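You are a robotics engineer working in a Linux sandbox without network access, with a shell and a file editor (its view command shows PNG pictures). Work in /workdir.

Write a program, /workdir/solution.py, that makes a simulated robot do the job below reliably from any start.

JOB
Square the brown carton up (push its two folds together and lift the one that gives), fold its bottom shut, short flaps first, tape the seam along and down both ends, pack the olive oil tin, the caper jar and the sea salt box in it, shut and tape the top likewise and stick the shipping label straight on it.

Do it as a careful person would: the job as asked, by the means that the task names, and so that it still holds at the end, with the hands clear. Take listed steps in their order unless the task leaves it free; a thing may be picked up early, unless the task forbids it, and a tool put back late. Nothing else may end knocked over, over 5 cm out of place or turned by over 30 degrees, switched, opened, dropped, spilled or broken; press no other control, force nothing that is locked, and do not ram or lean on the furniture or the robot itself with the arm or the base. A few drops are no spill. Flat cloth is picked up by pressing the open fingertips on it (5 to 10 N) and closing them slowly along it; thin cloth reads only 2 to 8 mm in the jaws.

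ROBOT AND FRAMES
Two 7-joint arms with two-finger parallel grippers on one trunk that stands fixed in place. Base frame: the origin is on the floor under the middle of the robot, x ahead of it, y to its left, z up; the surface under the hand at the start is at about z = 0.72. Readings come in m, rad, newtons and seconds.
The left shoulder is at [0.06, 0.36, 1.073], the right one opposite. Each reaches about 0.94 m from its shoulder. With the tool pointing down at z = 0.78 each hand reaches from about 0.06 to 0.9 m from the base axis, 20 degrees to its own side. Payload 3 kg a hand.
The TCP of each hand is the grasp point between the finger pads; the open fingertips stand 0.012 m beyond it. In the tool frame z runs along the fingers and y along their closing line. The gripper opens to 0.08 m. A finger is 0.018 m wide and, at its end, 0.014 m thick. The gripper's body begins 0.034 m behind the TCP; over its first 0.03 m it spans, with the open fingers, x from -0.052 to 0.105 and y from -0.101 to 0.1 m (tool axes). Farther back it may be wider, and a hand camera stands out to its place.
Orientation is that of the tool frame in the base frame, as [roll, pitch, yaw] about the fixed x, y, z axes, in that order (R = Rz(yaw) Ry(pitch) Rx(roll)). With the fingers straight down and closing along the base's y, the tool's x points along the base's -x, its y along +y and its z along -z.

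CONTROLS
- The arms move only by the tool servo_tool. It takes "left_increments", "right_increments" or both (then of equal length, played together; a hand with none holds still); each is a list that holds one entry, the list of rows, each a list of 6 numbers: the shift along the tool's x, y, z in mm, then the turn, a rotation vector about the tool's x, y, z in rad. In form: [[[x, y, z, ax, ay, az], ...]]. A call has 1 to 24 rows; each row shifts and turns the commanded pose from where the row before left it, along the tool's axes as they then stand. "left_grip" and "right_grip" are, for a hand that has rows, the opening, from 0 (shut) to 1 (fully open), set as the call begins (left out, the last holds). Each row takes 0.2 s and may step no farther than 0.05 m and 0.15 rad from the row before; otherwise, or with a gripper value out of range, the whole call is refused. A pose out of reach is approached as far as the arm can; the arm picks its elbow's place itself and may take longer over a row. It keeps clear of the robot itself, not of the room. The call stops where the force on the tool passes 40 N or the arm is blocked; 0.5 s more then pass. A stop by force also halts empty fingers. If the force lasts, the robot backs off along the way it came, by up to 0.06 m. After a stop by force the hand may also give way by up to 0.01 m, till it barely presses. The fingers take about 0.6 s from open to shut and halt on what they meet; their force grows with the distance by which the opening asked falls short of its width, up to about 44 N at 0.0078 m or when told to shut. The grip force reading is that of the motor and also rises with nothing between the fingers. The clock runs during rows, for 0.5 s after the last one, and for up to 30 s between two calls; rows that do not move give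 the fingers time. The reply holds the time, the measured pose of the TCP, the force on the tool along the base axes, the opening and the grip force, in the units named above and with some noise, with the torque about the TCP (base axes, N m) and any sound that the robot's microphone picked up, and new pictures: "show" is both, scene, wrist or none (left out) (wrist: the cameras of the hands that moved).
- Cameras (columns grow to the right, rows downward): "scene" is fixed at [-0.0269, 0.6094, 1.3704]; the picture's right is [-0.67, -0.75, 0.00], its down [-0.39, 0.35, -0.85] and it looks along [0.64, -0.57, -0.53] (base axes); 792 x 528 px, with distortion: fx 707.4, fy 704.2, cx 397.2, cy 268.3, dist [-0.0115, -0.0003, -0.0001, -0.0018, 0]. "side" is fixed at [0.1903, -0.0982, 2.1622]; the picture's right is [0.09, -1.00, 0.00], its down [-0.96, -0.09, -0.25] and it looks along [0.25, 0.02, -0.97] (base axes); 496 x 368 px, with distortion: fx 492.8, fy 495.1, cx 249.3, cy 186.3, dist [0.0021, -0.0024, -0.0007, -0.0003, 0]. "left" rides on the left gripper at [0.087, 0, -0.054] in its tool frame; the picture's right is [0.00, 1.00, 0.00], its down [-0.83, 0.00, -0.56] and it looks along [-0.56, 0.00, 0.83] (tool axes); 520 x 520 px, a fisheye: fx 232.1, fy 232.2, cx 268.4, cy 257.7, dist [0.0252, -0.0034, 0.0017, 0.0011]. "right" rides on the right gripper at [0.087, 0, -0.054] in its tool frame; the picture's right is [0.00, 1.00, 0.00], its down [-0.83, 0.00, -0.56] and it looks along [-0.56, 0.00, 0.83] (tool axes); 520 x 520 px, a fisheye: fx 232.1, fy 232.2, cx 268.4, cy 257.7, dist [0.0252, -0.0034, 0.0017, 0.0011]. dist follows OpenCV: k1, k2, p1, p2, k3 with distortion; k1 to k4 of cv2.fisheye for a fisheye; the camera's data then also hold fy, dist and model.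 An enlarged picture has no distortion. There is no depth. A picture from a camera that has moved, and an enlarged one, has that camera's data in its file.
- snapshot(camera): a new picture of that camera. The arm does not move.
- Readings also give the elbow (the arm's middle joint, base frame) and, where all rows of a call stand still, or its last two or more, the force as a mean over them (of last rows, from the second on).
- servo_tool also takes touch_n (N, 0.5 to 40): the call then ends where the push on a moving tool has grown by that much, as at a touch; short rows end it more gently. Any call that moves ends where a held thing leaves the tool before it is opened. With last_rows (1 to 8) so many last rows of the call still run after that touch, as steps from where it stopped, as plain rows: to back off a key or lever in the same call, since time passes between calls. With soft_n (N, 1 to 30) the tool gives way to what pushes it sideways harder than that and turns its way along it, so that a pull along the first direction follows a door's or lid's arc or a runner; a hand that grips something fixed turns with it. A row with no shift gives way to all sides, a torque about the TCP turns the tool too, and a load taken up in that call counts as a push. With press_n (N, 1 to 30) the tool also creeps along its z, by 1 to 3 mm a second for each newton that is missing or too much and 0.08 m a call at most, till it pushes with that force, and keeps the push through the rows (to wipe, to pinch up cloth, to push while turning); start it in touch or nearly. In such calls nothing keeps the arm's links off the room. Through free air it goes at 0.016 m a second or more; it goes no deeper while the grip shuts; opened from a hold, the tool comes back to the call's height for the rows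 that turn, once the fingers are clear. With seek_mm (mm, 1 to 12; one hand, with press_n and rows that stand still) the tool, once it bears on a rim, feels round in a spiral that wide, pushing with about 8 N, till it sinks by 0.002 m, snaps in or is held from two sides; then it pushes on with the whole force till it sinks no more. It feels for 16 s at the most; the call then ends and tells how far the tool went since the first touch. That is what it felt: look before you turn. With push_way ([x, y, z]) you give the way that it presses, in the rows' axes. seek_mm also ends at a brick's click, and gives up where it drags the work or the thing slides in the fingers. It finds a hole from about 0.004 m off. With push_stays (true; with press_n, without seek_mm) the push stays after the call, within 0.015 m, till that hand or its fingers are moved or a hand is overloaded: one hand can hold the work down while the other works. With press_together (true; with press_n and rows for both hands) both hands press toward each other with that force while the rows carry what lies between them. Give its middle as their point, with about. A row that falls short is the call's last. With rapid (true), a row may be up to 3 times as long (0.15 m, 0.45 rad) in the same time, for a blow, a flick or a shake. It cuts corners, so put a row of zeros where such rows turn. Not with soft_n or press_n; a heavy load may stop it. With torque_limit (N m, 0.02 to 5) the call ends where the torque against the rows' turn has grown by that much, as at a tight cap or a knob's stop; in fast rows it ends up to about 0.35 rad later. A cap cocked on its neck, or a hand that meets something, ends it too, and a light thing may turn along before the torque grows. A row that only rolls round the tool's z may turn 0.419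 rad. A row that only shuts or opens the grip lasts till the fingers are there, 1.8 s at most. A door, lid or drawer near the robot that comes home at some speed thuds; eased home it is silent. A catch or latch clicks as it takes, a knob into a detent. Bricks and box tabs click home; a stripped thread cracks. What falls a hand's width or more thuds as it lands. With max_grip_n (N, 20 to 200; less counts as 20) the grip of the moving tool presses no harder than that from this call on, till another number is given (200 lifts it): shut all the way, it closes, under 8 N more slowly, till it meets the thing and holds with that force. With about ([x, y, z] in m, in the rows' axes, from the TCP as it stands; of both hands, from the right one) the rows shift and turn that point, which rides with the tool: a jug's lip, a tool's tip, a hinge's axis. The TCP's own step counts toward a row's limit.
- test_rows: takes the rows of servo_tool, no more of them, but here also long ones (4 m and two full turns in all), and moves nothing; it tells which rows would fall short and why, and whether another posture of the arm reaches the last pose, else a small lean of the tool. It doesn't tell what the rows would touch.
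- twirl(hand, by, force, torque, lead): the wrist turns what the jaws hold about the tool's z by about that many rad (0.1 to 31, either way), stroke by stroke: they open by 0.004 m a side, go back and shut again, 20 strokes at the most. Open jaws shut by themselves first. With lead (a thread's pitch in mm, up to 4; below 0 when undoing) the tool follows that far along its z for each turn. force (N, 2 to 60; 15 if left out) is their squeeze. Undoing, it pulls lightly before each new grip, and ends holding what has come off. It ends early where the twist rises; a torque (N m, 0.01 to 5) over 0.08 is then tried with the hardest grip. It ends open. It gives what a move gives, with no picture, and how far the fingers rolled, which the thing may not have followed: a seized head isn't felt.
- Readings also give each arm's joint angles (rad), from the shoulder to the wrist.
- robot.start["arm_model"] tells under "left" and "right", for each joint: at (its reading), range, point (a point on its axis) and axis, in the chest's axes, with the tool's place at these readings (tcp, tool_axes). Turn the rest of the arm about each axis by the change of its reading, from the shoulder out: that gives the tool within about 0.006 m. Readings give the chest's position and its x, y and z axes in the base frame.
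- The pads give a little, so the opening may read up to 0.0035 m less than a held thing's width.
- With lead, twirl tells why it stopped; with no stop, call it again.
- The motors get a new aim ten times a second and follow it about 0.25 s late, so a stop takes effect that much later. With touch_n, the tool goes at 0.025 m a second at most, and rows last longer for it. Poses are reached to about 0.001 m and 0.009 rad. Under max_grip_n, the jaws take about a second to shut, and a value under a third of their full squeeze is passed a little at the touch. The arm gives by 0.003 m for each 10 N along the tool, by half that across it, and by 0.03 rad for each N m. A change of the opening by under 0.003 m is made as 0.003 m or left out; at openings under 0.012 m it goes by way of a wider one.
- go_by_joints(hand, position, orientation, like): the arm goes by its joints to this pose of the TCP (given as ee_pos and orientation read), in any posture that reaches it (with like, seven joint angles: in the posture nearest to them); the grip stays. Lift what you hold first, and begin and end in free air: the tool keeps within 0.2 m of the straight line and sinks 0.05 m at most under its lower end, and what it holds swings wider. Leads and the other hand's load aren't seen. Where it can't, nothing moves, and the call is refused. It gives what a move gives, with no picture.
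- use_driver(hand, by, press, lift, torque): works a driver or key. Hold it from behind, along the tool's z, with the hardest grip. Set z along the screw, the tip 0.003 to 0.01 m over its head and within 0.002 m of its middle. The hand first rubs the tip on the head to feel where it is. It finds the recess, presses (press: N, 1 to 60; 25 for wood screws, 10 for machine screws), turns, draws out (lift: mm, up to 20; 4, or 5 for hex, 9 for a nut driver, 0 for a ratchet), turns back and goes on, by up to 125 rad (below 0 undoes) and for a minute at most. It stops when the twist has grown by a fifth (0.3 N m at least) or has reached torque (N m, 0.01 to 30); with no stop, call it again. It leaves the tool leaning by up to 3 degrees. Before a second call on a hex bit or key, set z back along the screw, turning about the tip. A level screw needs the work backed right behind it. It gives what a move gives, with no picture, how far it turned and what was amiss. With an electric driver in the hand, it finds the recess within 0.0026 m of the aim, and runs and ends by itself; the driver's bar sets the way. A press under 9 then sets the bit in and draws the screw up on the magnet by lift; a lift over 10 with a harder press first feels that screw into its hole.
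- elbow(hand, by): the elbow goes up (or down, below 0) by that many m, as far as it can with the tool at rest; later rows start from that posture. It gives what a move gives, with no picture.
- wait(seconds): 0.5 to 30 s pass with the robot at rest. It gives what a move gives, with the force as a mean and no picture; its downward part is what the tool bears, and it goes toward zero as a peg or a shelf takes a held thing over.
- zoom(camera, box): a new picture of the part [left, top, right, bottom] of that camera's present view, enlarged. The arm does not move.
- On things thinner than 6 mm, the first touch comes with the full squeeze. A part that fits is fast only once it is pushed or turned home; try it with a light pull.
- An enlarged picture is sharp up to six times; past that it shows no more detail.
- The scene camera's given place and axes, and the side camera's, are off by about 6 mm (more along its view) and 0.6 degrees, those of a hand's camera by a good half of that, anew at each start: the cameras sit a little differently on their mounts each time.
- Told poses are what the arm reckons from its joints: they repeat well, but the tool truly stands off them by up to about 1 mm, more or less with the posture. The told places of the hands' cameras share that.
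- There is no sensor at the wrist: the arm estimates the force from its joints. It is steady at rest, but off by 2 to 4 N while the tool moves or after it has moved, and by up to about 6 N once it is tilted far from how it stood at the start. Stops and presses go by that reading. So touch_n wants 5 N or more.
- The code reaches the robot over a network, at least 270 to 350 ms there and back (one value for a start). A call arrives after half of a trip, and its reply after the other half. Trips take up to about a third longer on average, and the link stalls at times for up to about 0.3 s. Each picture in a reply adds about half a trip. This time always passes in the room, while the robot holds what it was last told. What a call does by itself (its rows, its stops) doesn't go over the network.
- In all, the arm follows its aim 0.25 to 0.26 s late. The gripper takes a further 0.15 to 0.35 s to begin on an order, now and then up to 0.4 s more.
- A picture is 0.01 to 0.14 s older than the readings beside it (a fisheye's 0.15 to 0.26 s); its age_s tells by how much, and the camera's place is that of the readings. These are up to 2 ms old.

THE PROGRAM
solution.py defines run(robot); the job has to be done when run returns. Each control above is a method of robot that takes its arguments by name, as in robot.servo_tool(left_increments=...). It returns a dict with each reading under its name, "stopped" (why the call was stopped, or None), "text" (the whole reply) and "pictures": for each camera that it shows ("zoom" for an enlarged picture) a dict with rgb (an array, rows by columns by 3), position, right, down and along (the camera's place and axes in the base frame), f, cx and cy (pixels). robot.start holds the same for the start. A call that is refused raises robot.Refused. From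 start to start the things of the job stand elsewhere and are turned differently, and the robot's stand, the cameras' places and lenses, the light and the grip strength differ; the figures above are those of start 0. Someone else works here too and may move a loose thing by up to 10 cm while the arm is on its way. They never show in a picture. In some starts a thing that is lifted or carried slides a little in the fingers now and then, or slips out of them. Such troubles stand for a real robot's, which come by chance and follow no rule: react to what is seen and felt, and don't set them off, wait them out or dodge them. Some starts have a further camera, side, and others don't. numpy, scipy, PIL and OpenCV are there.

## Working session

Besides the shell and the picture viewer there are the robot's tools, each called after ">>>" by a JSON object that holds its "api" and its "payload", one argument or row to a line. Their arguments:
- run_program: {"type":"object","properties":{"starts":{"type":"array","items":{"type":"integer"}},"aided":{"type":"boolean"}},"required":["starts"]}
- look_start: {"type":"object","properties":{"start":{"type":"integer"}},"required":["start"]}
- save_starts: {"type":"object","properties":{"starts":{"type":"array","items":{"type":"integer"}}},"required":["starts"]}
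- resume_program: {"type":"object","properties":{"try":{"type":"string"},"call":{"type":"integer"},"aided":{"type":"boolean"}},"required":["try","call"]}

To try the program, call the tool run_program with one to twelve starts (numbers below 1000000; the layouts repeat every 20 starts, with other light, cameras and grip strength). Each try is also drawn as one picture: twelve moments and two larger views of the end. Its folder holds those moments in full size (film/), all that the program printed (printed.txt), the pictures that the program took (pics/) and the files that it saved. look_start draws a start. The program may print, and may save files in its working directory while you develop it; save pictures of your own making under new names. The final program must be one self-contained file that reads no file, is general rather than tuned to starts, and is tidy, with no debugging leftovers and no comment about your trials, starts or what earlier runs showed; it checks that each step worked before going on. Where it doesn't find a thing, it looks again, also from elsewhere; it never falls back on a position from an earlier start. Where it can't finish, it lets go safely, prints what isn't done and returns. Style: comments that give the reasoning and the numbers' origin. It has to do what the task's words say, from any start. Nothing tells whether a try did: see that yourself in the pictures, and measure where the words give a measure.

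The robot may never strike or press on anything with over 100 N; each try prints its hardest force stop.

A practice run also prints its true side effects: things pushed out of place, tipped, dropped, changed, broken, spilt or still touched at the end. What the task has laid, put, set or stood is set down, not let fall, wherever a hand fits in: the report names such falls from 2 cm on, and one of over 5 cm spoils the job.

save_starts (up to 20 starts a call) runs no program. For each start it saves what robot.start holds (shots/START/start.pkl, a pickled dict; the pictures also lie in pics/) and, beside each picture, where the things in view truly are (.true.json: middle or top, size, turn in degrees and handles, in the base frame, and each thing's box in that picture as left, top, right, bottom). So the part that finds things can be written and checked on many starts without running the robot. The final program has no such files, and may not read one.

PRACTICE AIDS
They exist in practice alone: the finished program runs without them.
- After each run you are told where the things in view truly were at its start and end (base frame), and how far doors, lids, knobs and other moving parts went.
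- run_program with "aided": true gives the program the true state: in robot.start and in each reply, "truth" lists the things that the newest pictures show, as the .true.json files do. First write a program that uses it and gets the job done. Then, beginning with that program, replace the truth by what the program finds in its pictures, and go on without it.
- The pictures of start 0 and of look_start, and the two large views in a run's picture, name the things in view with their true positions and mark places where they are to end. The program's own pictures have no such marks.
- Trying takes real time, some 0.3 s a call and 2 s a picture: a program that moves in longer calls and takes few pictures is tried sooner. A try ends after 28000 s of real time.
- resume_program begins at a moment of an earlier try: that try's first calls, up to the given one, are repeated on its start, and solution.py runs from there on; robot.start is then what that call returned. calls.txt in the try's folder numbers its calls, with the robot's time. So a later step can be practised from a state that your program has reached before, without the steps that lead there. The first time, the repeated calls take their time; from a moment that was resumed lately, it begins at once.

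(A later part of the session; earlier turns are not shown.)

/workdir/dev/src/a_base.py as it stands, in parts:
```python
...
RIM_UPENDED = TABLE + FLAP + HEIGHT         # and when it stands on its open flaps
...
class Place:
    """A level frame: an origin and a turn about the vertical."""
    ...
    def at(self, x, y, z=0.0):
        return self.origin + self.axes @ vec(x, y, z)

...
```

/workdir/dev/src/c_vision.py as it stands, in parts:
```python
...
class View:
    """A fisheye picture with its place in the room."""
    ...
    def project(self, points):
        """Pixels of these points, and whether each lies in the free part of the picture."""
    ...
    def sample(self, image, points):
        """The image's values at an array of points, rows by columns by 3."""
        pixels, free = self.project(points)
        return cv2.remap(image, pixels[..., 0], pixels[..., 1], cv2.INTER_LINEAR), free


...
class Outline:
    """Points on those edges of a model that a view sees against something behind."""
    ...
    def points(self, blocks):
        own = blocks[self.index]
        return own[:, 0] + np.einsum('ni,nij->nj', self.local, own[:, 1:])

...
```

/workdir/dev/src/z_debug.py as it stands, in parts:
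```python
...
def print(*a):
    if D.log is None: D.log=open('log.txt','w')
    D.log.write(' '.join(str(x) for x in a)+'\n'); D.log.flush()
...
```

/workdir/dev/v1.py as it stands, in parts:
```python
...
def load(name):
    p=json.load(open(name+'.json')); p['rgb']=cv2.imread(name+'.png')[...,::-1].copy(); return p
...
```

>>> {"api": "resume_program", "payload": {
  "try": "060_start5",
  "call": 73,
  "aided": true
}}

```text
start 5: the program ran to its end; ended at 720 s after 215 calls; force stops 1, the hardest at 44 N; side effects: order back top is still touched; picture: runs/062_start5/film.png
truly, at the start (base frame, m): brown carton middle [0.518, -0.125, 0.722], turned -90.0 degrees; olive oil tin middle [0.422, 0.16, 0.74], turned -38.0 degrees; brown carton inside top [0.473, -0.125, 0.793], turned -90.0 degrees; caper jar middle [0.596, 0.136, 0.753], turned -19.0 degrees; sea salt box middle [0.755, 0.088, 0.74], turned -99.0 degrees; shipping label middle [0.743, -0.045, 0.795], turned -90.0 degrees; brown carton back top flap middle [0.604, -0.265, 0.731], turned to 0.0 degrees (shut 90.0, open 0.0); brown carton back wall middle [0.518, -0.265, 0.731], turned to 178.0 degrees (shut 90.0, open 0.0); brown carton front top flap middle [0.604, -0.125, 0.722], turned to 0.0 degrees (shut 90.0, open 0.0); green lid middle [0.513, 0.265, 0.732], turned -90.0 degrees; brown carton right top flap middle [0.6, -0.3, 0.724], turned to -0.0 degrees (shut 90.0, open 0.0); brown carton left top flap middle [0.6, -0.09, 0.728], turned to 0.0 degrees (shut 90.0, open 0.0); blue lid middle [0.598, 0.265, 0.732], turned -90.0 degrees; brown carton right wall middle [0.518, -0.3, 0.724], turned to 2.0 degrees (shut 90.0, open 0.0); brown carton left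 wall middle [0.518, -0.09, 0.728], turned to 2.0 degrees (shut 90.0, open 0.0); black lid middle [0.428, 0.265, 0.732], turned -90.0 degrees
truly, at the end (base frame, m): brown carton middle [0.403, -0.125, 0.772], turned 44.0 degrees; olive oil tin middle [0.471, -0.158, 0.746], turned -139.0 degrees; brown carton inside top [0.452, -0.177, 0.728], turned 44.0 degrees; caper jar middle [0.402, -0.227, 0.76], turned -51.0 degrees; sea salt box middle [0.458, -0.17, 0.786], turned -137.0 degrees; shipping label middle [0.743, -0.045, 0.795], turned -90.0 degrees; brown carton back top flap middle [0.482, -0.204, 0.839], turned to 63.4 degrees (shut 90.0, open 0.0); brown carton front top flap middle [0.406, -0.129, 0.858], turned to 8.4 degrees (shut 90.0, open 0.0); brown carton left top flap middle [0.402, -0.225, 0.821], turned to 87.4 degrees (shut 90.0, open 0.0); brown carton back wall middle [0.504, -0.227, 0.772], turned to 90.9 degrees (shut 90.0, open 0.0); brown carton back bottom flap middle [0.479, -0.201, 0.722], turned to 90.0 degrees (shut 90.0, open 0.0); brown carton left wall middle [0.377, -0.25, 0.772], turned to 89.1 degrees (shut 90.0, open 0.0); brown carton front bottom flap middle [0.427, -0.151, 0.722], turned to 90.0 degrees (shut 90.0, open 0.0); brown carton left bottom flap middle [0.402, -0.225, 0.725], turned to 89.7 degrees (shut 90.0, open 0.0); red tape gun middle [0.552, -0.476, 0.749], turned 11.0 degrees; label feeder middle [0.769, -0.045, 0.757], turned -90.0 degrees
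truly, parts that move: brown carton back top flap turns from 90 (shut) to 0 (open) degrees: 0 at the start, -139.5 to 63.4 on the way, 63.4 at the end; brown carton back wall turns from 90 (shut) to 0 (open) degrees: 178 at the start, 77.1 to 178 on the way, 90.9 at the end; brown carton front top flap turns from 90 (shut) to 0 (open) degrees: 0 at the start, -144 to 38.7 on the way, 8.4 at the end; brown carton right top flap turns from 90 (shut) to 0 (open) degrees: -0 at the start, -3.5 to 93.4 on the way, 88.2 at the end; brown carton left top flap turns from 90 (shut) to 0 (open) degrees: 0 at the start, -2.3 to 105.7 on the way, 87.4 at the end; brown carton right wall turns from 90 (shut) to 0 (open) degrees: 2 at the start, 2 to 102.9 on the way, 89.1 at the end; brown carton left wall turns from 90 (shut) to 0 (open) degrees: 2 at the start, 2 to 102.9 on the way, 89.1 at the end; brown carton left bottom flap turns from 90 (shut) to 0 (open) degrees: 0 at the start, 0 to 137 on the way, 89.7 at the end
```

```bash
cd /workdir; dev/L 220
```

```text
/workdir/runs/062_start5
[6] folding the long bottom flaps #74 t178
  #91 see (490,-205,38.5) d(8,-4) (2,83,87,87,89) a0.87 e(-0.1,0.4,0.0)max0.7 dyaw0.5 kbf=90 fbf=90 ftf=6 lbf=90 lw=88 rbf=90
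[7] taping the bottom #91 t228
  find_gun gun (471,-508,10.7) e(1.7,0.6,0.7)
  #115 servo heard: snap
  #129 see (491,-206,38.9) d(1,-1) (2,81,110,80,71) a0.73 e(-0.3,0.4,0.0)max0.8 dyaw-0.1 kbf=90 fbf=90 lbf=90 lw=88 rbf=90
[8] laying it on its end #129 t337
  plan_clamping (491,-206,0.0)  0.0s
  #139 see (490,-205,-0.2) d(-0,1) (2,79,113,79,68) a0.58 e(-0.3,0.8,0.0)max1.4 dyaw-0.2 kbf=90 fbf=90 lbf=90 lw=88 rbf=90
  plan_on_end (490,-175,-10.0)  0.0s
  #151 see (490,-178,-10.2) d(-1,-2) (-0,-2,-0,2) a0.61 e(-0.7,-1.9,0.3)max3.5 dyaw-0.2 kbf=90 fbf=90 lbf=90 rbf=90
[9] standing it on its bottom #151 t387
  plan_top (468,-170,41.2)  0.0s
  #167 see (465,-168,42.3) d(-3,2) (-2,-0,1,1,2) a0.90 e(0.1,-0.6,0.3)max0.9 dyaw0.3 kbf=90 fbf=90 lw=88 rbf=90
[10] opening the top #167 t429
  #178 see (464,-167,42.3) d(-1,1) (-2,0,-77,0,-73) a0.81 e(-0.4,-0.1,0.3)max0.9 dyaw0.3 kbf=90 ktf=-74 fbf=90 ftf=-77 lw=88 rbf=90
[11] packing the olive oil tin #178 t455
  plan_pick (180, -14)  0.0s
  find_good tin (418,161,-37.3) e(1.7,-1.3,0.7)
  plan_pick (180, -14)  0.0s
  refit_good tin (418,161,-37.9) e(1.6,-1.8,0.1)
  #200 moved olive oil tin (422,160,740)->(484,-150,747) yaw-139.0 tilt3
  #201 see (464,-167,42.2) d(-0,-0) (-2,-0,-76,3,-74) a0.83 e(-0.5,-0.1,0.3)max1.1 dyaw0.2 kbf=90 ktf=-74 fbf=90 ftf=-77 lbf=90 lw=88
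[12] packing the caper jar #201 t506
  plan_pick (30, 16)  0.0s
  find_good jar (596,135,0.0) e(0.6,-1.2,0.0)
  plan_pick (75, 16)  0.0s
  refit_good jar (596,136,0.0) e(-0.2,-0.3,0.0)
  #222 moved caper jar (596,136,753)->(411,-216,760) yaw-52.0 tilt0
  #223 see (464,-167,42.2) d(0,0) (-2,0,-77,-1,-73) a0.85 e(-0.5,0.1,0.3)max1.2 dyaw0.2 kbf=90 ktf=-74 fbf=90 ftf=-77 lbf=90 lw=88
[13] packing the sea salt box #223 t557
  plan_pick (0, 0)  0.0s
  find_good box (755,87,81.5) e(0.8,-0.3,0.5)
  plan_pick (0, 0)  0.0s
  refit_good box (754,88,81.3) e(0.2,-0.9,0.3)
  #244 moved sea salt box (755,88,740)->(471,-162,786) yaw-137.0 tilt3
  #245 see (464,-167,42.2) d(0,-0) (-2,-1,-76,-1,-73) a0.84 e(-0.4,-0.2,0.3)max1.0 dyaw0.2 kbf=90 ktf=-74 fbf=90 ftf=-77 lbf=90 lw=88
[14] raising the long top flaps #245 t608
  #256 see (465,-168,42.3) d(1,-1) (-2,-1,-2,-0,0) a0.89 e(-0.2,-0.5,0.3)max1.1 dyaw0.3 kbf=90 fbf=90 lbf=90 lw=88
[15] folding the short top flaps #256 t629
  #275 see (465,-168,42.3) d(-0,0) (-2,48,-2,54,0) a0.92 e(-0.4,-0.4,0.3)max1.1 dyaw0.3 kbf=90 fbf=90 lbf=90 ltf=55 lw=88 rtf=48
[16] folding the long top flaps #275 t685
  #285 servo stops so far: 1, the hardest at 44 N | stopped in row 11 (left hand): the force on the tool passed its limit at 44 N (the readings are from after the stop); the commanded pose is now the measured one
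FAILED #285 Trouble('stopped in row 11 (left hand): the force on the tool passed its limit at 44 N (the readings are from after the stop); the commanded pose is now the measured one')
run:1797 fold_long:1564 both:339 move:324 
```

```bash
cd /workdir/runs/062_start5; sed -n '/^276 /,$p' q.txt | sed -E 's/ q\([^)]*\)//g' | cut -c1-120; cd /workdir; dev/M 3 500 'z_*' v129l v129r v275l
```

```text
276 688 servo L(396,-70,1059) F(0,-2,-0) o0.0 R(611,-330,1000) F(-0,-0,2) o60.2
277 689 servo L(454,-138,972) F(1,-1,3) o80.0 R(611,-329,1000) F(-2,-2,1) o60.2
278 691 servo L(454,-137,907) F(1,-0,2) o80.0 R(611,-329,1000) F(-2,1,1) o60.2
279 696 servo L(441,-148,832) F(-3,-3,6) o79.7 R(611,-329,1000) F(-2,1,1) o60.2
280 698 servo L(441,-148,831) F(-3,-2,6) o79.7 R(516,-225,916) F(-0,-0,0) o60.2
281 704 servo L(442,-148,831) F(-2,-3,5) o79.7 R(488,-194,889) F(3,-1,3) o59.8
282 706 servo L(416,-116,955) F(0,-1,-1) o80.0 R(488,-194,889) F(2,-2,3) o60.2
283 708 servo L(411,-110,912) F(2,-2,-0) o60.2 R(488,-194,889) F(2,-1,3) o60.2
284 713 servo L(440,-141,889) F(2,-2,3) o60.2 R(488,-194,889) F(1,-0,3) o60.2
285 719 servo L(450,-155,878) F(3,-3,0) o60.2 R(478,-183,867) F(0,-4,4) o60.2
```

View /tmp/a.jpg

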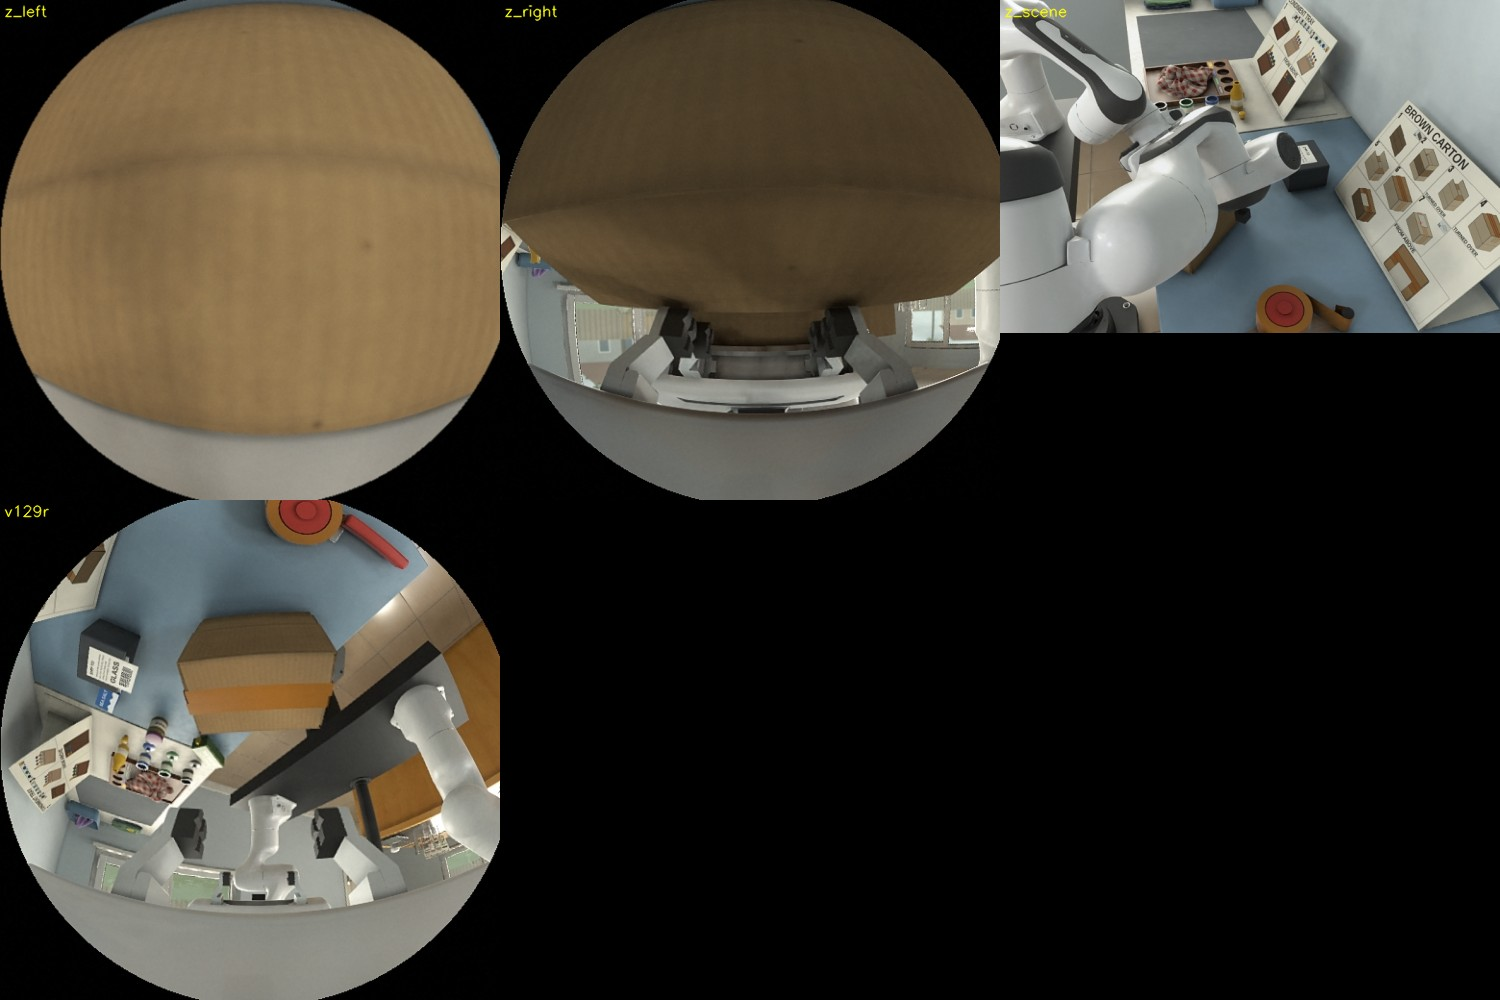

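```bash
cd /workdir/dev; cat > v3.py <<'E'
import glob,json,time,sys,pickle
exec(''.join(open(f).read() for f in sorted(glob.glob('/workdir/dev/src/[a-f]_*.py'))))
np.set_printoptions(precision=2,suppress=True,linewidth=200)
def rd(p): return glob.glob(f'/workdir/runs/{p}*')[0]
def lv(run,name):
    n=rd(run)+'/'+name; p=json.load(open(n+'.json')); p['rgb']=cv2.imread(n+'.png')[...,::-1].copy()
    e=object.__new__(Eye); e.cast=np.float32(p['cast']); e.table_level=p['level']; e.mount=np.array(p['mount'])
    v=View(p,e); v.truth=p['truth']; return v
def draw(v,blocks,k=2):
    im=cv2.resize(v.picture['rgb'][...,::-1],None,fx=k,fy=k,interpolation=cv2.INTER_CUBIC)
    for u in v.project(Outline(blocks,v).points(blocks))[0]: cv2.circle(im,tuple(int(x) for x in (u+.5)*k),1,(0,255,0),-1)
    return im
E
python3 - <<'E'
from v3 import *
b=Place(.491,-.206,38.9,RIM_UPENDED)
for n in ('v129l','v129r'):
    v=lv('062',n)
    for y in (0,0.015,0.022,0.028,0.05):
        P=np.array([[b.at(x,y,.002) for x in np.linspace(-.09,.09,7)]]); print(n,y,v.sample(v.hue,P)[0],v.sample(v.saturation,P)[0])
E
```

```text
Traceback (most recent call last):
  File "<stdin>", line 4, in <module>
  File "/workdir/dev/v3.py", line 6, in lv
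    n=rd(run)+'/'+name; p=json.load(open(n+'.json')); p['rgb']=cv2.imread(n+'.png')[...,::-1].copy()
                                    ~~~~^^^^^^^^^^^
FileNotFoundError: [Errno 2] No such file or directory: '/workdir/runs/062_start5/v129l.json'
```

```bash
cd /workdir; ls; ls dev dev/src; wc dev/src/*; cat dev/B; cat dev/L; cat dev/M; cat dev/sub.py; nproc; free -g
```

```text
dev
pics
runs
shots
solution.py
start0
dev:
B
L
M
aik.py
c1.py
c2.py
col.py
e1.py
e10.py
e11.py
e12.py
e13.py
e14.py
e15.py
e16.py
e17.py
e18.py
e19.py
e2.py
e20.py
e21.py
e22.py
e23.py
e24.py
e25.py
e26.py
e27.py
e28.py
e29.py
e3.py
e30.py
e31.py
e32.py
e33.py
e34.py
e35.py
e36.py
e37.py
e38.py
e39.py
e4.py
e40.py
e41.py
e42.py
e43.py
e5.py
e6.py
e7.py
e8.py
e9.py
k1.py
k2.py
kin.py
lib0.py
lib1.py
lib2.py
lib3.py
lib4.py
mk.sh
ortho.py
p1.py
p2.py
s1.py
s2.py
s3.py
s4.py
s5.py
s6.py
s7.py
s8.py
s9.py
src
sub.py
tab.py
v1.py
v2.py
v3.py
x1.py

dev/src:
a_base.py
b_arms.py
c_vision.py
d_poses.py
e_room.py
f_job.py
z_debug.py
  213  1148  7713 dev/src/a_base.py
  149   925  7639 dev/src/b_arms.py
  320  2130 16526 dev/src/c_vision.py
  225  1649  9965 dev/src/d_poses.py
  313  2252 17238 dev/src/e_room.py
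  483  2679 26398 dev/src/f_job.py
  100   560  6698 dev/src/z_debug.py
 1803 11343 92177 total
#!/usr/bin/env python3
"""B [run_dir_prefix stage] [last=N] [extra.py]: build the debug solution.py (optionally resuming at a stage)"""
import sys,glob,pickle,base64,zlib,os
src=''.join(open(f).read() for f in sorted(glob.glob('/workdir/dev/src/[a-fz]_*.py')))
a=[x for x in sys.argv[1:] if not x.startswith('last=') and not x.endswith('.py')]
for x in sys.argv[1:]:
    if x.startswith('last='): src+=f'\nLAST={x[5:]}\n'
    if x.endswith('.py'): src+='\n'+open('/workdir/dev/'+x).read()
if a:
    d=glob.glob(f'/workdir/runs/{a[0]}*')[0]; raw=open(f'{d}/state{a[1]}.pkl','rb').read()
    src+=f'\nRESUME={base64.b64encode(zlib.compress(raw))!r}\n'; print('resume',os.path.basename(d),'call',pickle.loads(raw)['n'])
compile(src,'s','exec'); open('/workdir/solution.py','w').write(src)
#!/bin/bash
d=$(ls -d /workdir/runs/* | sort -V | tail -1); echo $d; cat $d/log.txt | cut -c1-${1:-200}; tail -5 $d/printed.txt 2>/dev/null
#!/usr/bin/env python3
"""M cols width names... : montage of pictures of the last run -> /tmp/a.jpg"""
import sys,glob,cv2,numpy as np,os,re
ds=sorted(glob.glob('/workdir/runs/*'),key=lambda d:int(os.path.basename(d).split('_')[0]))
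d=ds[-1]; a=sys.argv[1:]
if a[0].startswith('@'): d=[x for x in ds if int(os.path.basename(x).split('_')[0])==int(a[0][1:])][0]; a=a[1:]
n,w=int(a[0]),int(a[1]); fs=[]
for p in a[2:]: fs+=sorted(glob.glob(os.path.join(d,p+'.png')))
ims=[]
for f in fs:
    i=cv2.imread(f); i=cv2.resize(i,(w,int(w*i.shape[0]/i.shape[1])),interpolation=cv2.INTER_AREA)
    cv2.putText(i,os.path.basename(f)[:-4],(4,16),0,0.5,(0,255,255),1,cv2.LINE_AA); ims.append(i)
rows=[]
for k in range(0,len(ims),n):
    r=ims[k:k+n]; h=max(i.shape[0] for i in r)
    r=np.hstack([np.pad(i,((0,h-i.shape[0]),(0,0),(0,0))) for i in r]); rows.append(np.pad(r,((0,0),(0,n*w-r.shape[1]),(0,0))))
cv2.imwrite('/tmp/a.jpg',np.vstack(rows),[1,90])
def sub(f,a,b,n=1):
    f='/workdir/dev/src/'+{'a':'a_base','b':'b_arms','c':'c_vision','d':'d_poses','e':'e_room','f':'f_job','z':'z_debug'}[f]+'.py'
    s=open(f).read(); assert a in s,(f,a); assert n==0 or s.count(a)==1,(s.count(a),a); open(f,'w').write(s.replace(a,b))
def between(f,a,b,new):
    f='/workdir/dev/src/'+{'a':'a_base','b':'b_arms','c':'c_vision','d':'d_poses','e':'e_room','f':'f_job','z':'z_debug'}[f]+'.py'
    s=open(f).read(); assert s.count(a)==1,(s.count(a),a); i=s.index(a); j=s.index(b,i) if b else len(s); open(f,'w').write(s[:i]+new+s[j:])
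2
               total        used        free      shared  buff/cache   available
Mem:               3           0           3           0           0           3
Swap:              0           0           0
```

```bash
cd /workdir/dev/src; cat a_base.py b_arms.py
```

```text
"""Square a flat carton, tape its bottom, pack it, tape its top and label it.

Everything is found with the two hand cameras, by fitting models made of blocks
to the edges in their pictures. Lengths are in m and angles in degrees. A pose
is a pair (position of the TCP, rotation matrix of the tool) in the base frame.
"""
import collections
import itertools
import math

import cv2
import numpy as np
from scipy.spatial.transform import Rotation

LEFT, RIGHT = 'left', 'right'
HANDS = (LEFT, RIGHT)
SIDE = {LEFT: 1, RIGHT: -1}
X, Y, Z = np.eye(3)

# From the robot's description.
TABLE = 0.72
SHOULDER = {hand: np.array([0.06, 0.36 * SIDE[hand], 1.073]) for hand in HANDS}
TIP = 0.012                                 # fingertips beyond the TCP
OPEN = 0.08
LENS = np.array([0.087, 0.0, -0.054])       # hand camera, in tool axes
GAZE = np.array([-0.562, 0.0, 0.827])

# The carton, measured in rectified pictures: half its inside length and width,
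# the height between the hinges of the long flaps, and the board.
HALF_L, HALF_W, HEIGHT = 0.105, 0.07, 0.101
FLAP, BOARD = 0.0705, 0.0037
SHORT_DROP = 0.004                          # the short flaps hinge that much lower
FLAP_INSET = 0.003                          # a flap is narrower than its wall by this a side
END = HALF_L + BOARD                        # outside of an end wall
RIM_UPRIGHT = TABLE + BOARD / 2 + HEIGHT    # upper hinges when it stands on its shut bottom
RIM_UPENDED = TABLE + FLAP + HEIGHT         # and when it stands on its open flaps

# The goods: length, width and height as they lie, and their colour's name.
TIN, JAR, SALT = 'olive oil tin', 'caper jar', 'sea salt box'
GOODS = {TIN: (0.122, 0.054, 0.04), JAR: (0.052, 0.052, 0.065), SALT: (0.08, 0.054, 0.04)}
LABEL_L, LABEL_W, LABEL_Z = 0.114, 0.076, TABLE + 0.075


class Trouble(Exception):
    """A step did not work out; the message says what was seen or felt."""


# ---------------------------------------------------------------- geometry

def vec(*values):
    return np.array(values, float)


def unit(v):
    v = np.asarray(v, float)
    return v / np.linalg.norm(v, axis=-1, keepdims=True)


def rot(axis, degrees):
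    return Rotation.from_rotvec(unit(axis) * math.radians(degrees)).as_matrix()


def frame(z, x):
    """The rotation with this z axis whose x axis lies nearest to x."""
    z = unit(z)
    x = unit(np.asarray(x, float) - z * np.dot(x, z))
    return np.column_stack([x, np.cross(z, x), z])


def down(yaw):
    """Fingers straight down; at yaw 0 the camera is on the robot's side."""
    return rot(Z, yaw) @ frame(-Z, -X)


def moved(pose, by):
    return pose[0] + by, pose[1]


def raised(pose, by):
    return moved(pose, Z * by)


def backed(pose, by):
    """The pose drawn back along the fingers."""
    return moved(pose, -pose[1][:, 2] * by)


def wrap(angle, middle=0.0, period=360.0):
    return (angle - middle + period / 2) % period - period / 2 + middle


class Place:
    """A level frame: an origin and a turn about the vertical."""

    def __init__(self, x, y, yaw, z=TABLE):
        self.origin, self.yaw, self.axes = vec(x, y, z), float(yaw), rot(Z, yaw)
        self.x, self.y = self.axes[:, 0], self.axes[:, 1]

    def at(self, x, y, z=0.0):
        return self.origin + self.axes @ vec(x, y, z)

    def local(self, points):
        return (np.asarray(points) - self.origin) @ self.axes

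    def spread(self, points):
        return self.origin + np.asarray(points) @ self.axes.T

    def level(self, z):
        return Place(*self.origin[:2], self.yaw, z)

    def shifted(self, x, y, turn=0.0):
        return Place(*self.at(x, y)[:2], self.yaw + turn, self.origin[2])

    @property
    def numbers(self):
        return vec(*self.origin[:2], self.yaw)

    def apart(self, other):
        return float(np.linalg.norm((self.origin - other.origin)[:2]))


# ---------------------------------------------------------------- models
# A model is an array of blocks; a block is a corner and its three edges.

def cuboid(middle, size, axes=np.eye(3)):
    edges = (axes * size).T
    return np.array([[np.asarray(middle) - edges.sum(0) / 2, *edges]])


def disc(middle, radius, thickness, axes=np.eye(3)):
    """Eight bars across one another make a sixteen-sided disc."""
    size = (2 * radius * 0.994, 2 * radius * math.tan(math.pi / 16), thickness)
    return np.vstack([cuboid(middle, size, axes @ rot(Z, 22.5 * k)) for k in range(8)])


def placed(blocks, axes, origin):
    blocks = blocks @ axes.T
    blocks[:, 0] += origin
    return blocks


def carton_blocks(skew, upper, lower):
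    """The carton about its middle, x along its length and z along its walls.

    skew shears the +y wall toward +x. upper and lower hold the inward bends of
    the flaps on the walls at +x, +y, -x and -y.
    """
    shear = vec(math.sin(math.radians(skew)), math.cos(math.radians(skew)), 0) * HALF_W
    corners = [X * HALF_L - shear, X * HALF_L + shear, -X * HALF_L + shear, -X * HALF_L - shear]
    blocks = []
    for k, corner in enumerate(corners):
        span = corners[(k + 1) % 4] - corner
        along = unit(span)
        out = vec(along[1], -along[0], 0)
        half = HEIGHT / 2 - (0 if k % 2 else SHORT_DROP)
        blocks.append([corner - Z * half, span, out * BOARD, Z * 2 * half])
        for up, bend in ((Z, math.radians(upper[k])), (-Z, math.radians(lower[k]))):
            face = out * math.cos(bend) + up * math.sin(bend)
            reach = up * math.cos(bend) - out * math.sin(bend)
            hinge = corner + along * FLAP_INSET + up * half + (out - face) * BOARD / 2
            blocks.append([hinge, span - along * 2 * FLAP_INSET, face * BOARD, reach * FLAP])
    return np.array(blocks)


def lying_carton(p):
    """p: x, y, yaw and the rise of the short walls (2 degrees when flat).

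    x, y is the middle of the long wall that lies on the table; yaw points along
    the walls, from the bottom flaps to the top flaps. The fold that gives is on
    the right.
    """
    rise = math.radians(p[3])
    axes = np.column_stack([-Y, Z, -X])
    middle = vec(0, -HALF_W * math.cos(rise), BOARD + HALF_W * math.sin(rise))
    blocks = placed(carton_blocks(90 - p[3], (0,) * 4, (0,) * 4), axes, middle)
    return placed(blocks, rot(Z, p[2]), vec(p[0], p[1], TABLE))


def standing_carton(rim, lower):
    """The model for p: x, y, yaw, skew and the four upper flaps' bends."""
    def model(p):
        return placed(carton_blocks(p[3], p[4:8], (lower,) * 4), rot(Z, p[2]), vec(p[0], p[1], rim - HEIGHT / 2))
    return model


def carton_on_end(p):
    """p: x, y, yaw of the carton that lies on an end wall, open toward -x, and its flaps' bends."""
    return placed(carton_blocks(0, p[3:7], (90,) * 4), rot(Z, p[2]) @ rot(Y, -90), vec(p[0], p[1], TABLE + END))


# The gun in its own frame: origin in the middle of the handle, x toward the
# nose, z up as it lies on the table. Measured in rectified pictures.
GUN_Z = TABLE + 0.029
GUN_ROLL = vec(0.1215, 0.0255, 0)
GUN_ROLLER, ROLLER_R = vec(0.225, -0.032, 0), 0.012
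GUN_RED = np.vstack([cuboid((0, 0, 0), (0.127, 0.02, 0.028)), disc(GUN_ROLL + Z * 0.024, 0.0375, 0.004)])


def gun_model(p):
    return placed(GUN_RED, rot(Z, p[2]), vec(p[0], p[1], GUN_Z))


def label_model(z):
    """The model for p: x, y and the yaw of the label's length."""
    return lambda p: cuboid((p[0], p[1], z), (LABEL_L, LABEL_W, 0.0004), rot(Z, p[2]))


def good_model(name, size, floor=TABLE):
    """The model for p: x, y, yaw. Of the jar only the lid has a colour of its own."""
    if name == JAR:
        return lambda p: disc((p[0], p[1], floor + size[2] - 0.006), 0.025, 0.012)
    return lambda p: cuboid((p[0], p[1], floor + size[2] / 2), size, rot(Z, p[2]))


# ---------------------------------------------------------------- the arms

# Elbow up and every joint in the middle of its range. The arms pick their own
# postures and drift toward their limits, so they return to this between steps.
EASY_POSTURE = {LEFT: (0.5, 0, 0, 2, 0, 1.1, 0), RIGHT: (0, 0, 0, 2, 0, 1.1, 0)}
EASY_YAW = {LEFT: -80, RIGHT: 60}           # the middle of each wrist's range over the table
CLEAR = 1.1                                 # a TCP this high clears everything on the table
FAST, SLOW, CREEP = 0.045, 0.014, 0.004     # m a row; a hard thing met at SLOW takes some 60 N


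def lean_of(turn):
    """The shortest turn that takes fingers pointing down to where these point."""
    axis = np.cross(-Z, turn[:, 2])
    sine = np.linalg.norm(axis)
    return axis * (math.atan2(sine, -turn[2, 2]) / sine if sine > 1e-9 else 0)


def yaw_of(hand, turn):
    level = Rotation.from_rotvec(-lean_of(turn)).as_matrix() @ turn @ down(0).T
    return wrap(math.degrees(math.atan2(level[1, 0], level[0, 0])), EASY_YAW[hand])


def route(hand, start, end):
    """Poses from start to end that turn the wrist the way round that its joint allows."""
    yaws, leans = [yaw_of(hand, pose[1]) for pose in (start, end)], [lean_of(pose[1]) for pose in (start, end)]
    count = int((abs(yaws[1] - yaws[0]) + math.degrees(np.linalg.norm(leans[1] - leans[0]))) / 7.5) + 1
    return [(start[0] + (end[0] - start[0]) * k,
             Rotation.from_rotvec(leans[0] + (leans[1] - leans[0]) * k).as_matrix()
             @ down(yaws[0] + (yaws[1] - yaws[0]) * k)) for k in np.linspace(0, 1, count + 1)[1:]]


def within_reach(hand, pose):
    """The wrist lies 0.207 m behind the TCP and 0.088 m to the side, and at most 0.719 m from the shoulder."""
    flange = pose[0] - pose[1][:, 2] * 0.207 - SHOULDER[hand]
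    along = flange @ pose[1][:, 2]
    stretch = math.hypot(along, math.sqrt(max(flange @ flange - along ** 2, 0)) - 0.088)
    bearing = math.degrees(math.atan2(flange[1], flange[0]))
    # The last joint turns 164 degrees either way from a hand yawed by 45 degrees.
    return stretch < 0.7 and abs(yaw_of(hand, pose[1]) - bearing + 45 * SIDE[hand]) < 155


class Arms:
    """Moves the hands through poses of the base frame and keeps the last readings."""

    def __init__(self, robot):
        self.robot, self.reading, self.heard = robot, {}, ''
        self.call('wait', seconds=0.5)
        self.aim = {hand: self.pose(hand) for hand in HANDS}

    def call(self, control, **arguments):
        try:
            reply = getattr(self.robot, control)(**arguments)
        except self.robot.Refused as refusal:
            raise Trouble(f'{control} was refused: {refusal}') from None
        self.reading.update(reply)
        self.heard += ''.join(line for line in reply['text'].splitlines() if line.startswith('heard'))
        return reply

    def pose(self, hand):
        return (np.array(self.reading[hand + '_ee_pos']),
                Rotation.from_euler('xyz', self.reading[hand + '_orientation']).as_matrix())

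    def opening(self, hand):
        return self.reading[hand + '_opening']

    def force(self, hand):
        return np.array(self.reading[hand + '_contact_force'])

    def rows(self, hand, poses):
        return [[[*map(float, a[1].T @ (b[0] - a[0]) * 1000), *map(float, Rotation.from_matrix(a[1].T @ b[1]).as_rotvec())]
                 for a, b in zip([self.aim[hand], *poses], poses)]]

    def can(self, hand, poses):
        """Whether the arm would get through these poses, 24 at most."""
        return 'fall short' not in self.call('test_rows', **{hand + '_increments': self.rows(hand, poses)})['text']

    def move(self, step=FAST, turn=0.14, grip=None, rest=0, **options):
        """Take left and/or right through a pose or a list of poses, in straight lines and in step.

        step and turn limit a row, grip is the opening of the moving hands and rest adds still rows.
        """
        ways = {hand: options.pop(hand) for hand in HANDS if hand in options}
        ways = {hand: [self.aim[hand], *(way if isinstance(way, list) else [way])] for hand, way in ways.items()}
        legs = max(len(way) for way in ways.values())
        paths = {hand: [] for hand in ways}
        for leg in range(1, legs):
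            spans = {}
            for hand, way in ways.items():
                start, end = way[min(leg - 1, len(way) - 1)], way[min(leg, len(way) - 1)]
                spans[hand] = start, end[0] - start[0], Rotation.from_matrix(start[1].T @ end[1]).as_rotvec()
            count = max(1, *(math.ceil(max(np.linalg.norm(shift) / step, np.linalg.norm(twist) / turn) - 1e-6)
                             for _, shift, twist in spans.values()))
            for hand, (start, shift, twist) in spans.items():
                paths[hand] += [(start[0] + shift * k, start[1] @ Rotation.from_rotvec(twist * k).as_matrix())
                                for k in np.arange(1, count + 1) / count]
        paths = {hand: path + path[-1:] * rest for hand, path in paths.items()}
        total = max(len(path) for path in paths.values())
        for first in range(0, total, 24):
            arguments = dict(options)
            for hand, path in paths.items():
                arguments[hand + '_increments'] = self.rows(hand, path[first:first + 24])
                if grip is not None:
                    arguments[hand + '_grip'] = min(1.0, grip / OPEN)
            reply = self.call('servo_tool', **arguments)
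            short = 'out of reach' in reply['text']
            for hand, path in paths.items():
                # After a stop or a row that fell short the robot goes on from where it is.
                self.aim[hand] = self.pose(hand) if reply['stopped'] or short else path[first:first + 24][-1]
            if short or (reply['stopped'] and 'touch_n' not in options):
                raise Trouble(reply['stopped'] or 'a pose was out of reach')
            if reply['stopped']:
                break
        return reply

    def go(self, **options):
        """Like move, for long ways through free air."""
        for hand in HANDS:
            if hand in options:
                poses = options[hand] if isinstance(options[hand], list) else [options[hand]]
                options[hand] = [p for a, b in zip([self.aim[hand], *poses], poses) for p in route(hand, a, b)]
        return self.move(**options)

    def both(self, poses, values, **options):
        """Move the left hand through poses(1, value) and the right through poses(-1, value)."""
        return self.move(**{hand: [poses(SIDE[hand], value) for value in values] for hand in HANDS}, **options)

    def grip(self, hand, opening, **options):
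        """Four still rows cover the fingers' delay and their travel."""
        self.move(grip=opening, rest=3, **{hand: self.aim[hand]}, **options)
        return self.opening(hand)

    def rise(self, *hands):
        low = {hand: raised(self.aim[hand], CLEAR - self.aim[hand][0][2]) for hand in hands
               if self.aim[hand][0][2] < CLEAR - 0.02}
        if low:
            self.move(**low)

    def ease(self, hand, pose):
        """Go to a high pose in an easy posture."""
        self.rise(hand)
        self.call('go_by_joints', hand=hand, position=[*map(float, pose[0])], like=[*EASY_POSTURE[hand]],
                  orientation=[*map(float, Rotation.from_matrix(pose[1]).as_euler('xyz'))])
        self.aim[hand] = self.pose(hand)

    def park(self, hand):
        """Out of the other arm's way."""
        self.ease(hand, (vec(0.45, 0.25, CLEAR), down(-60)) if hand == LEFT else (vec(0.45, -0.65, CLEAR), down(20)))
```

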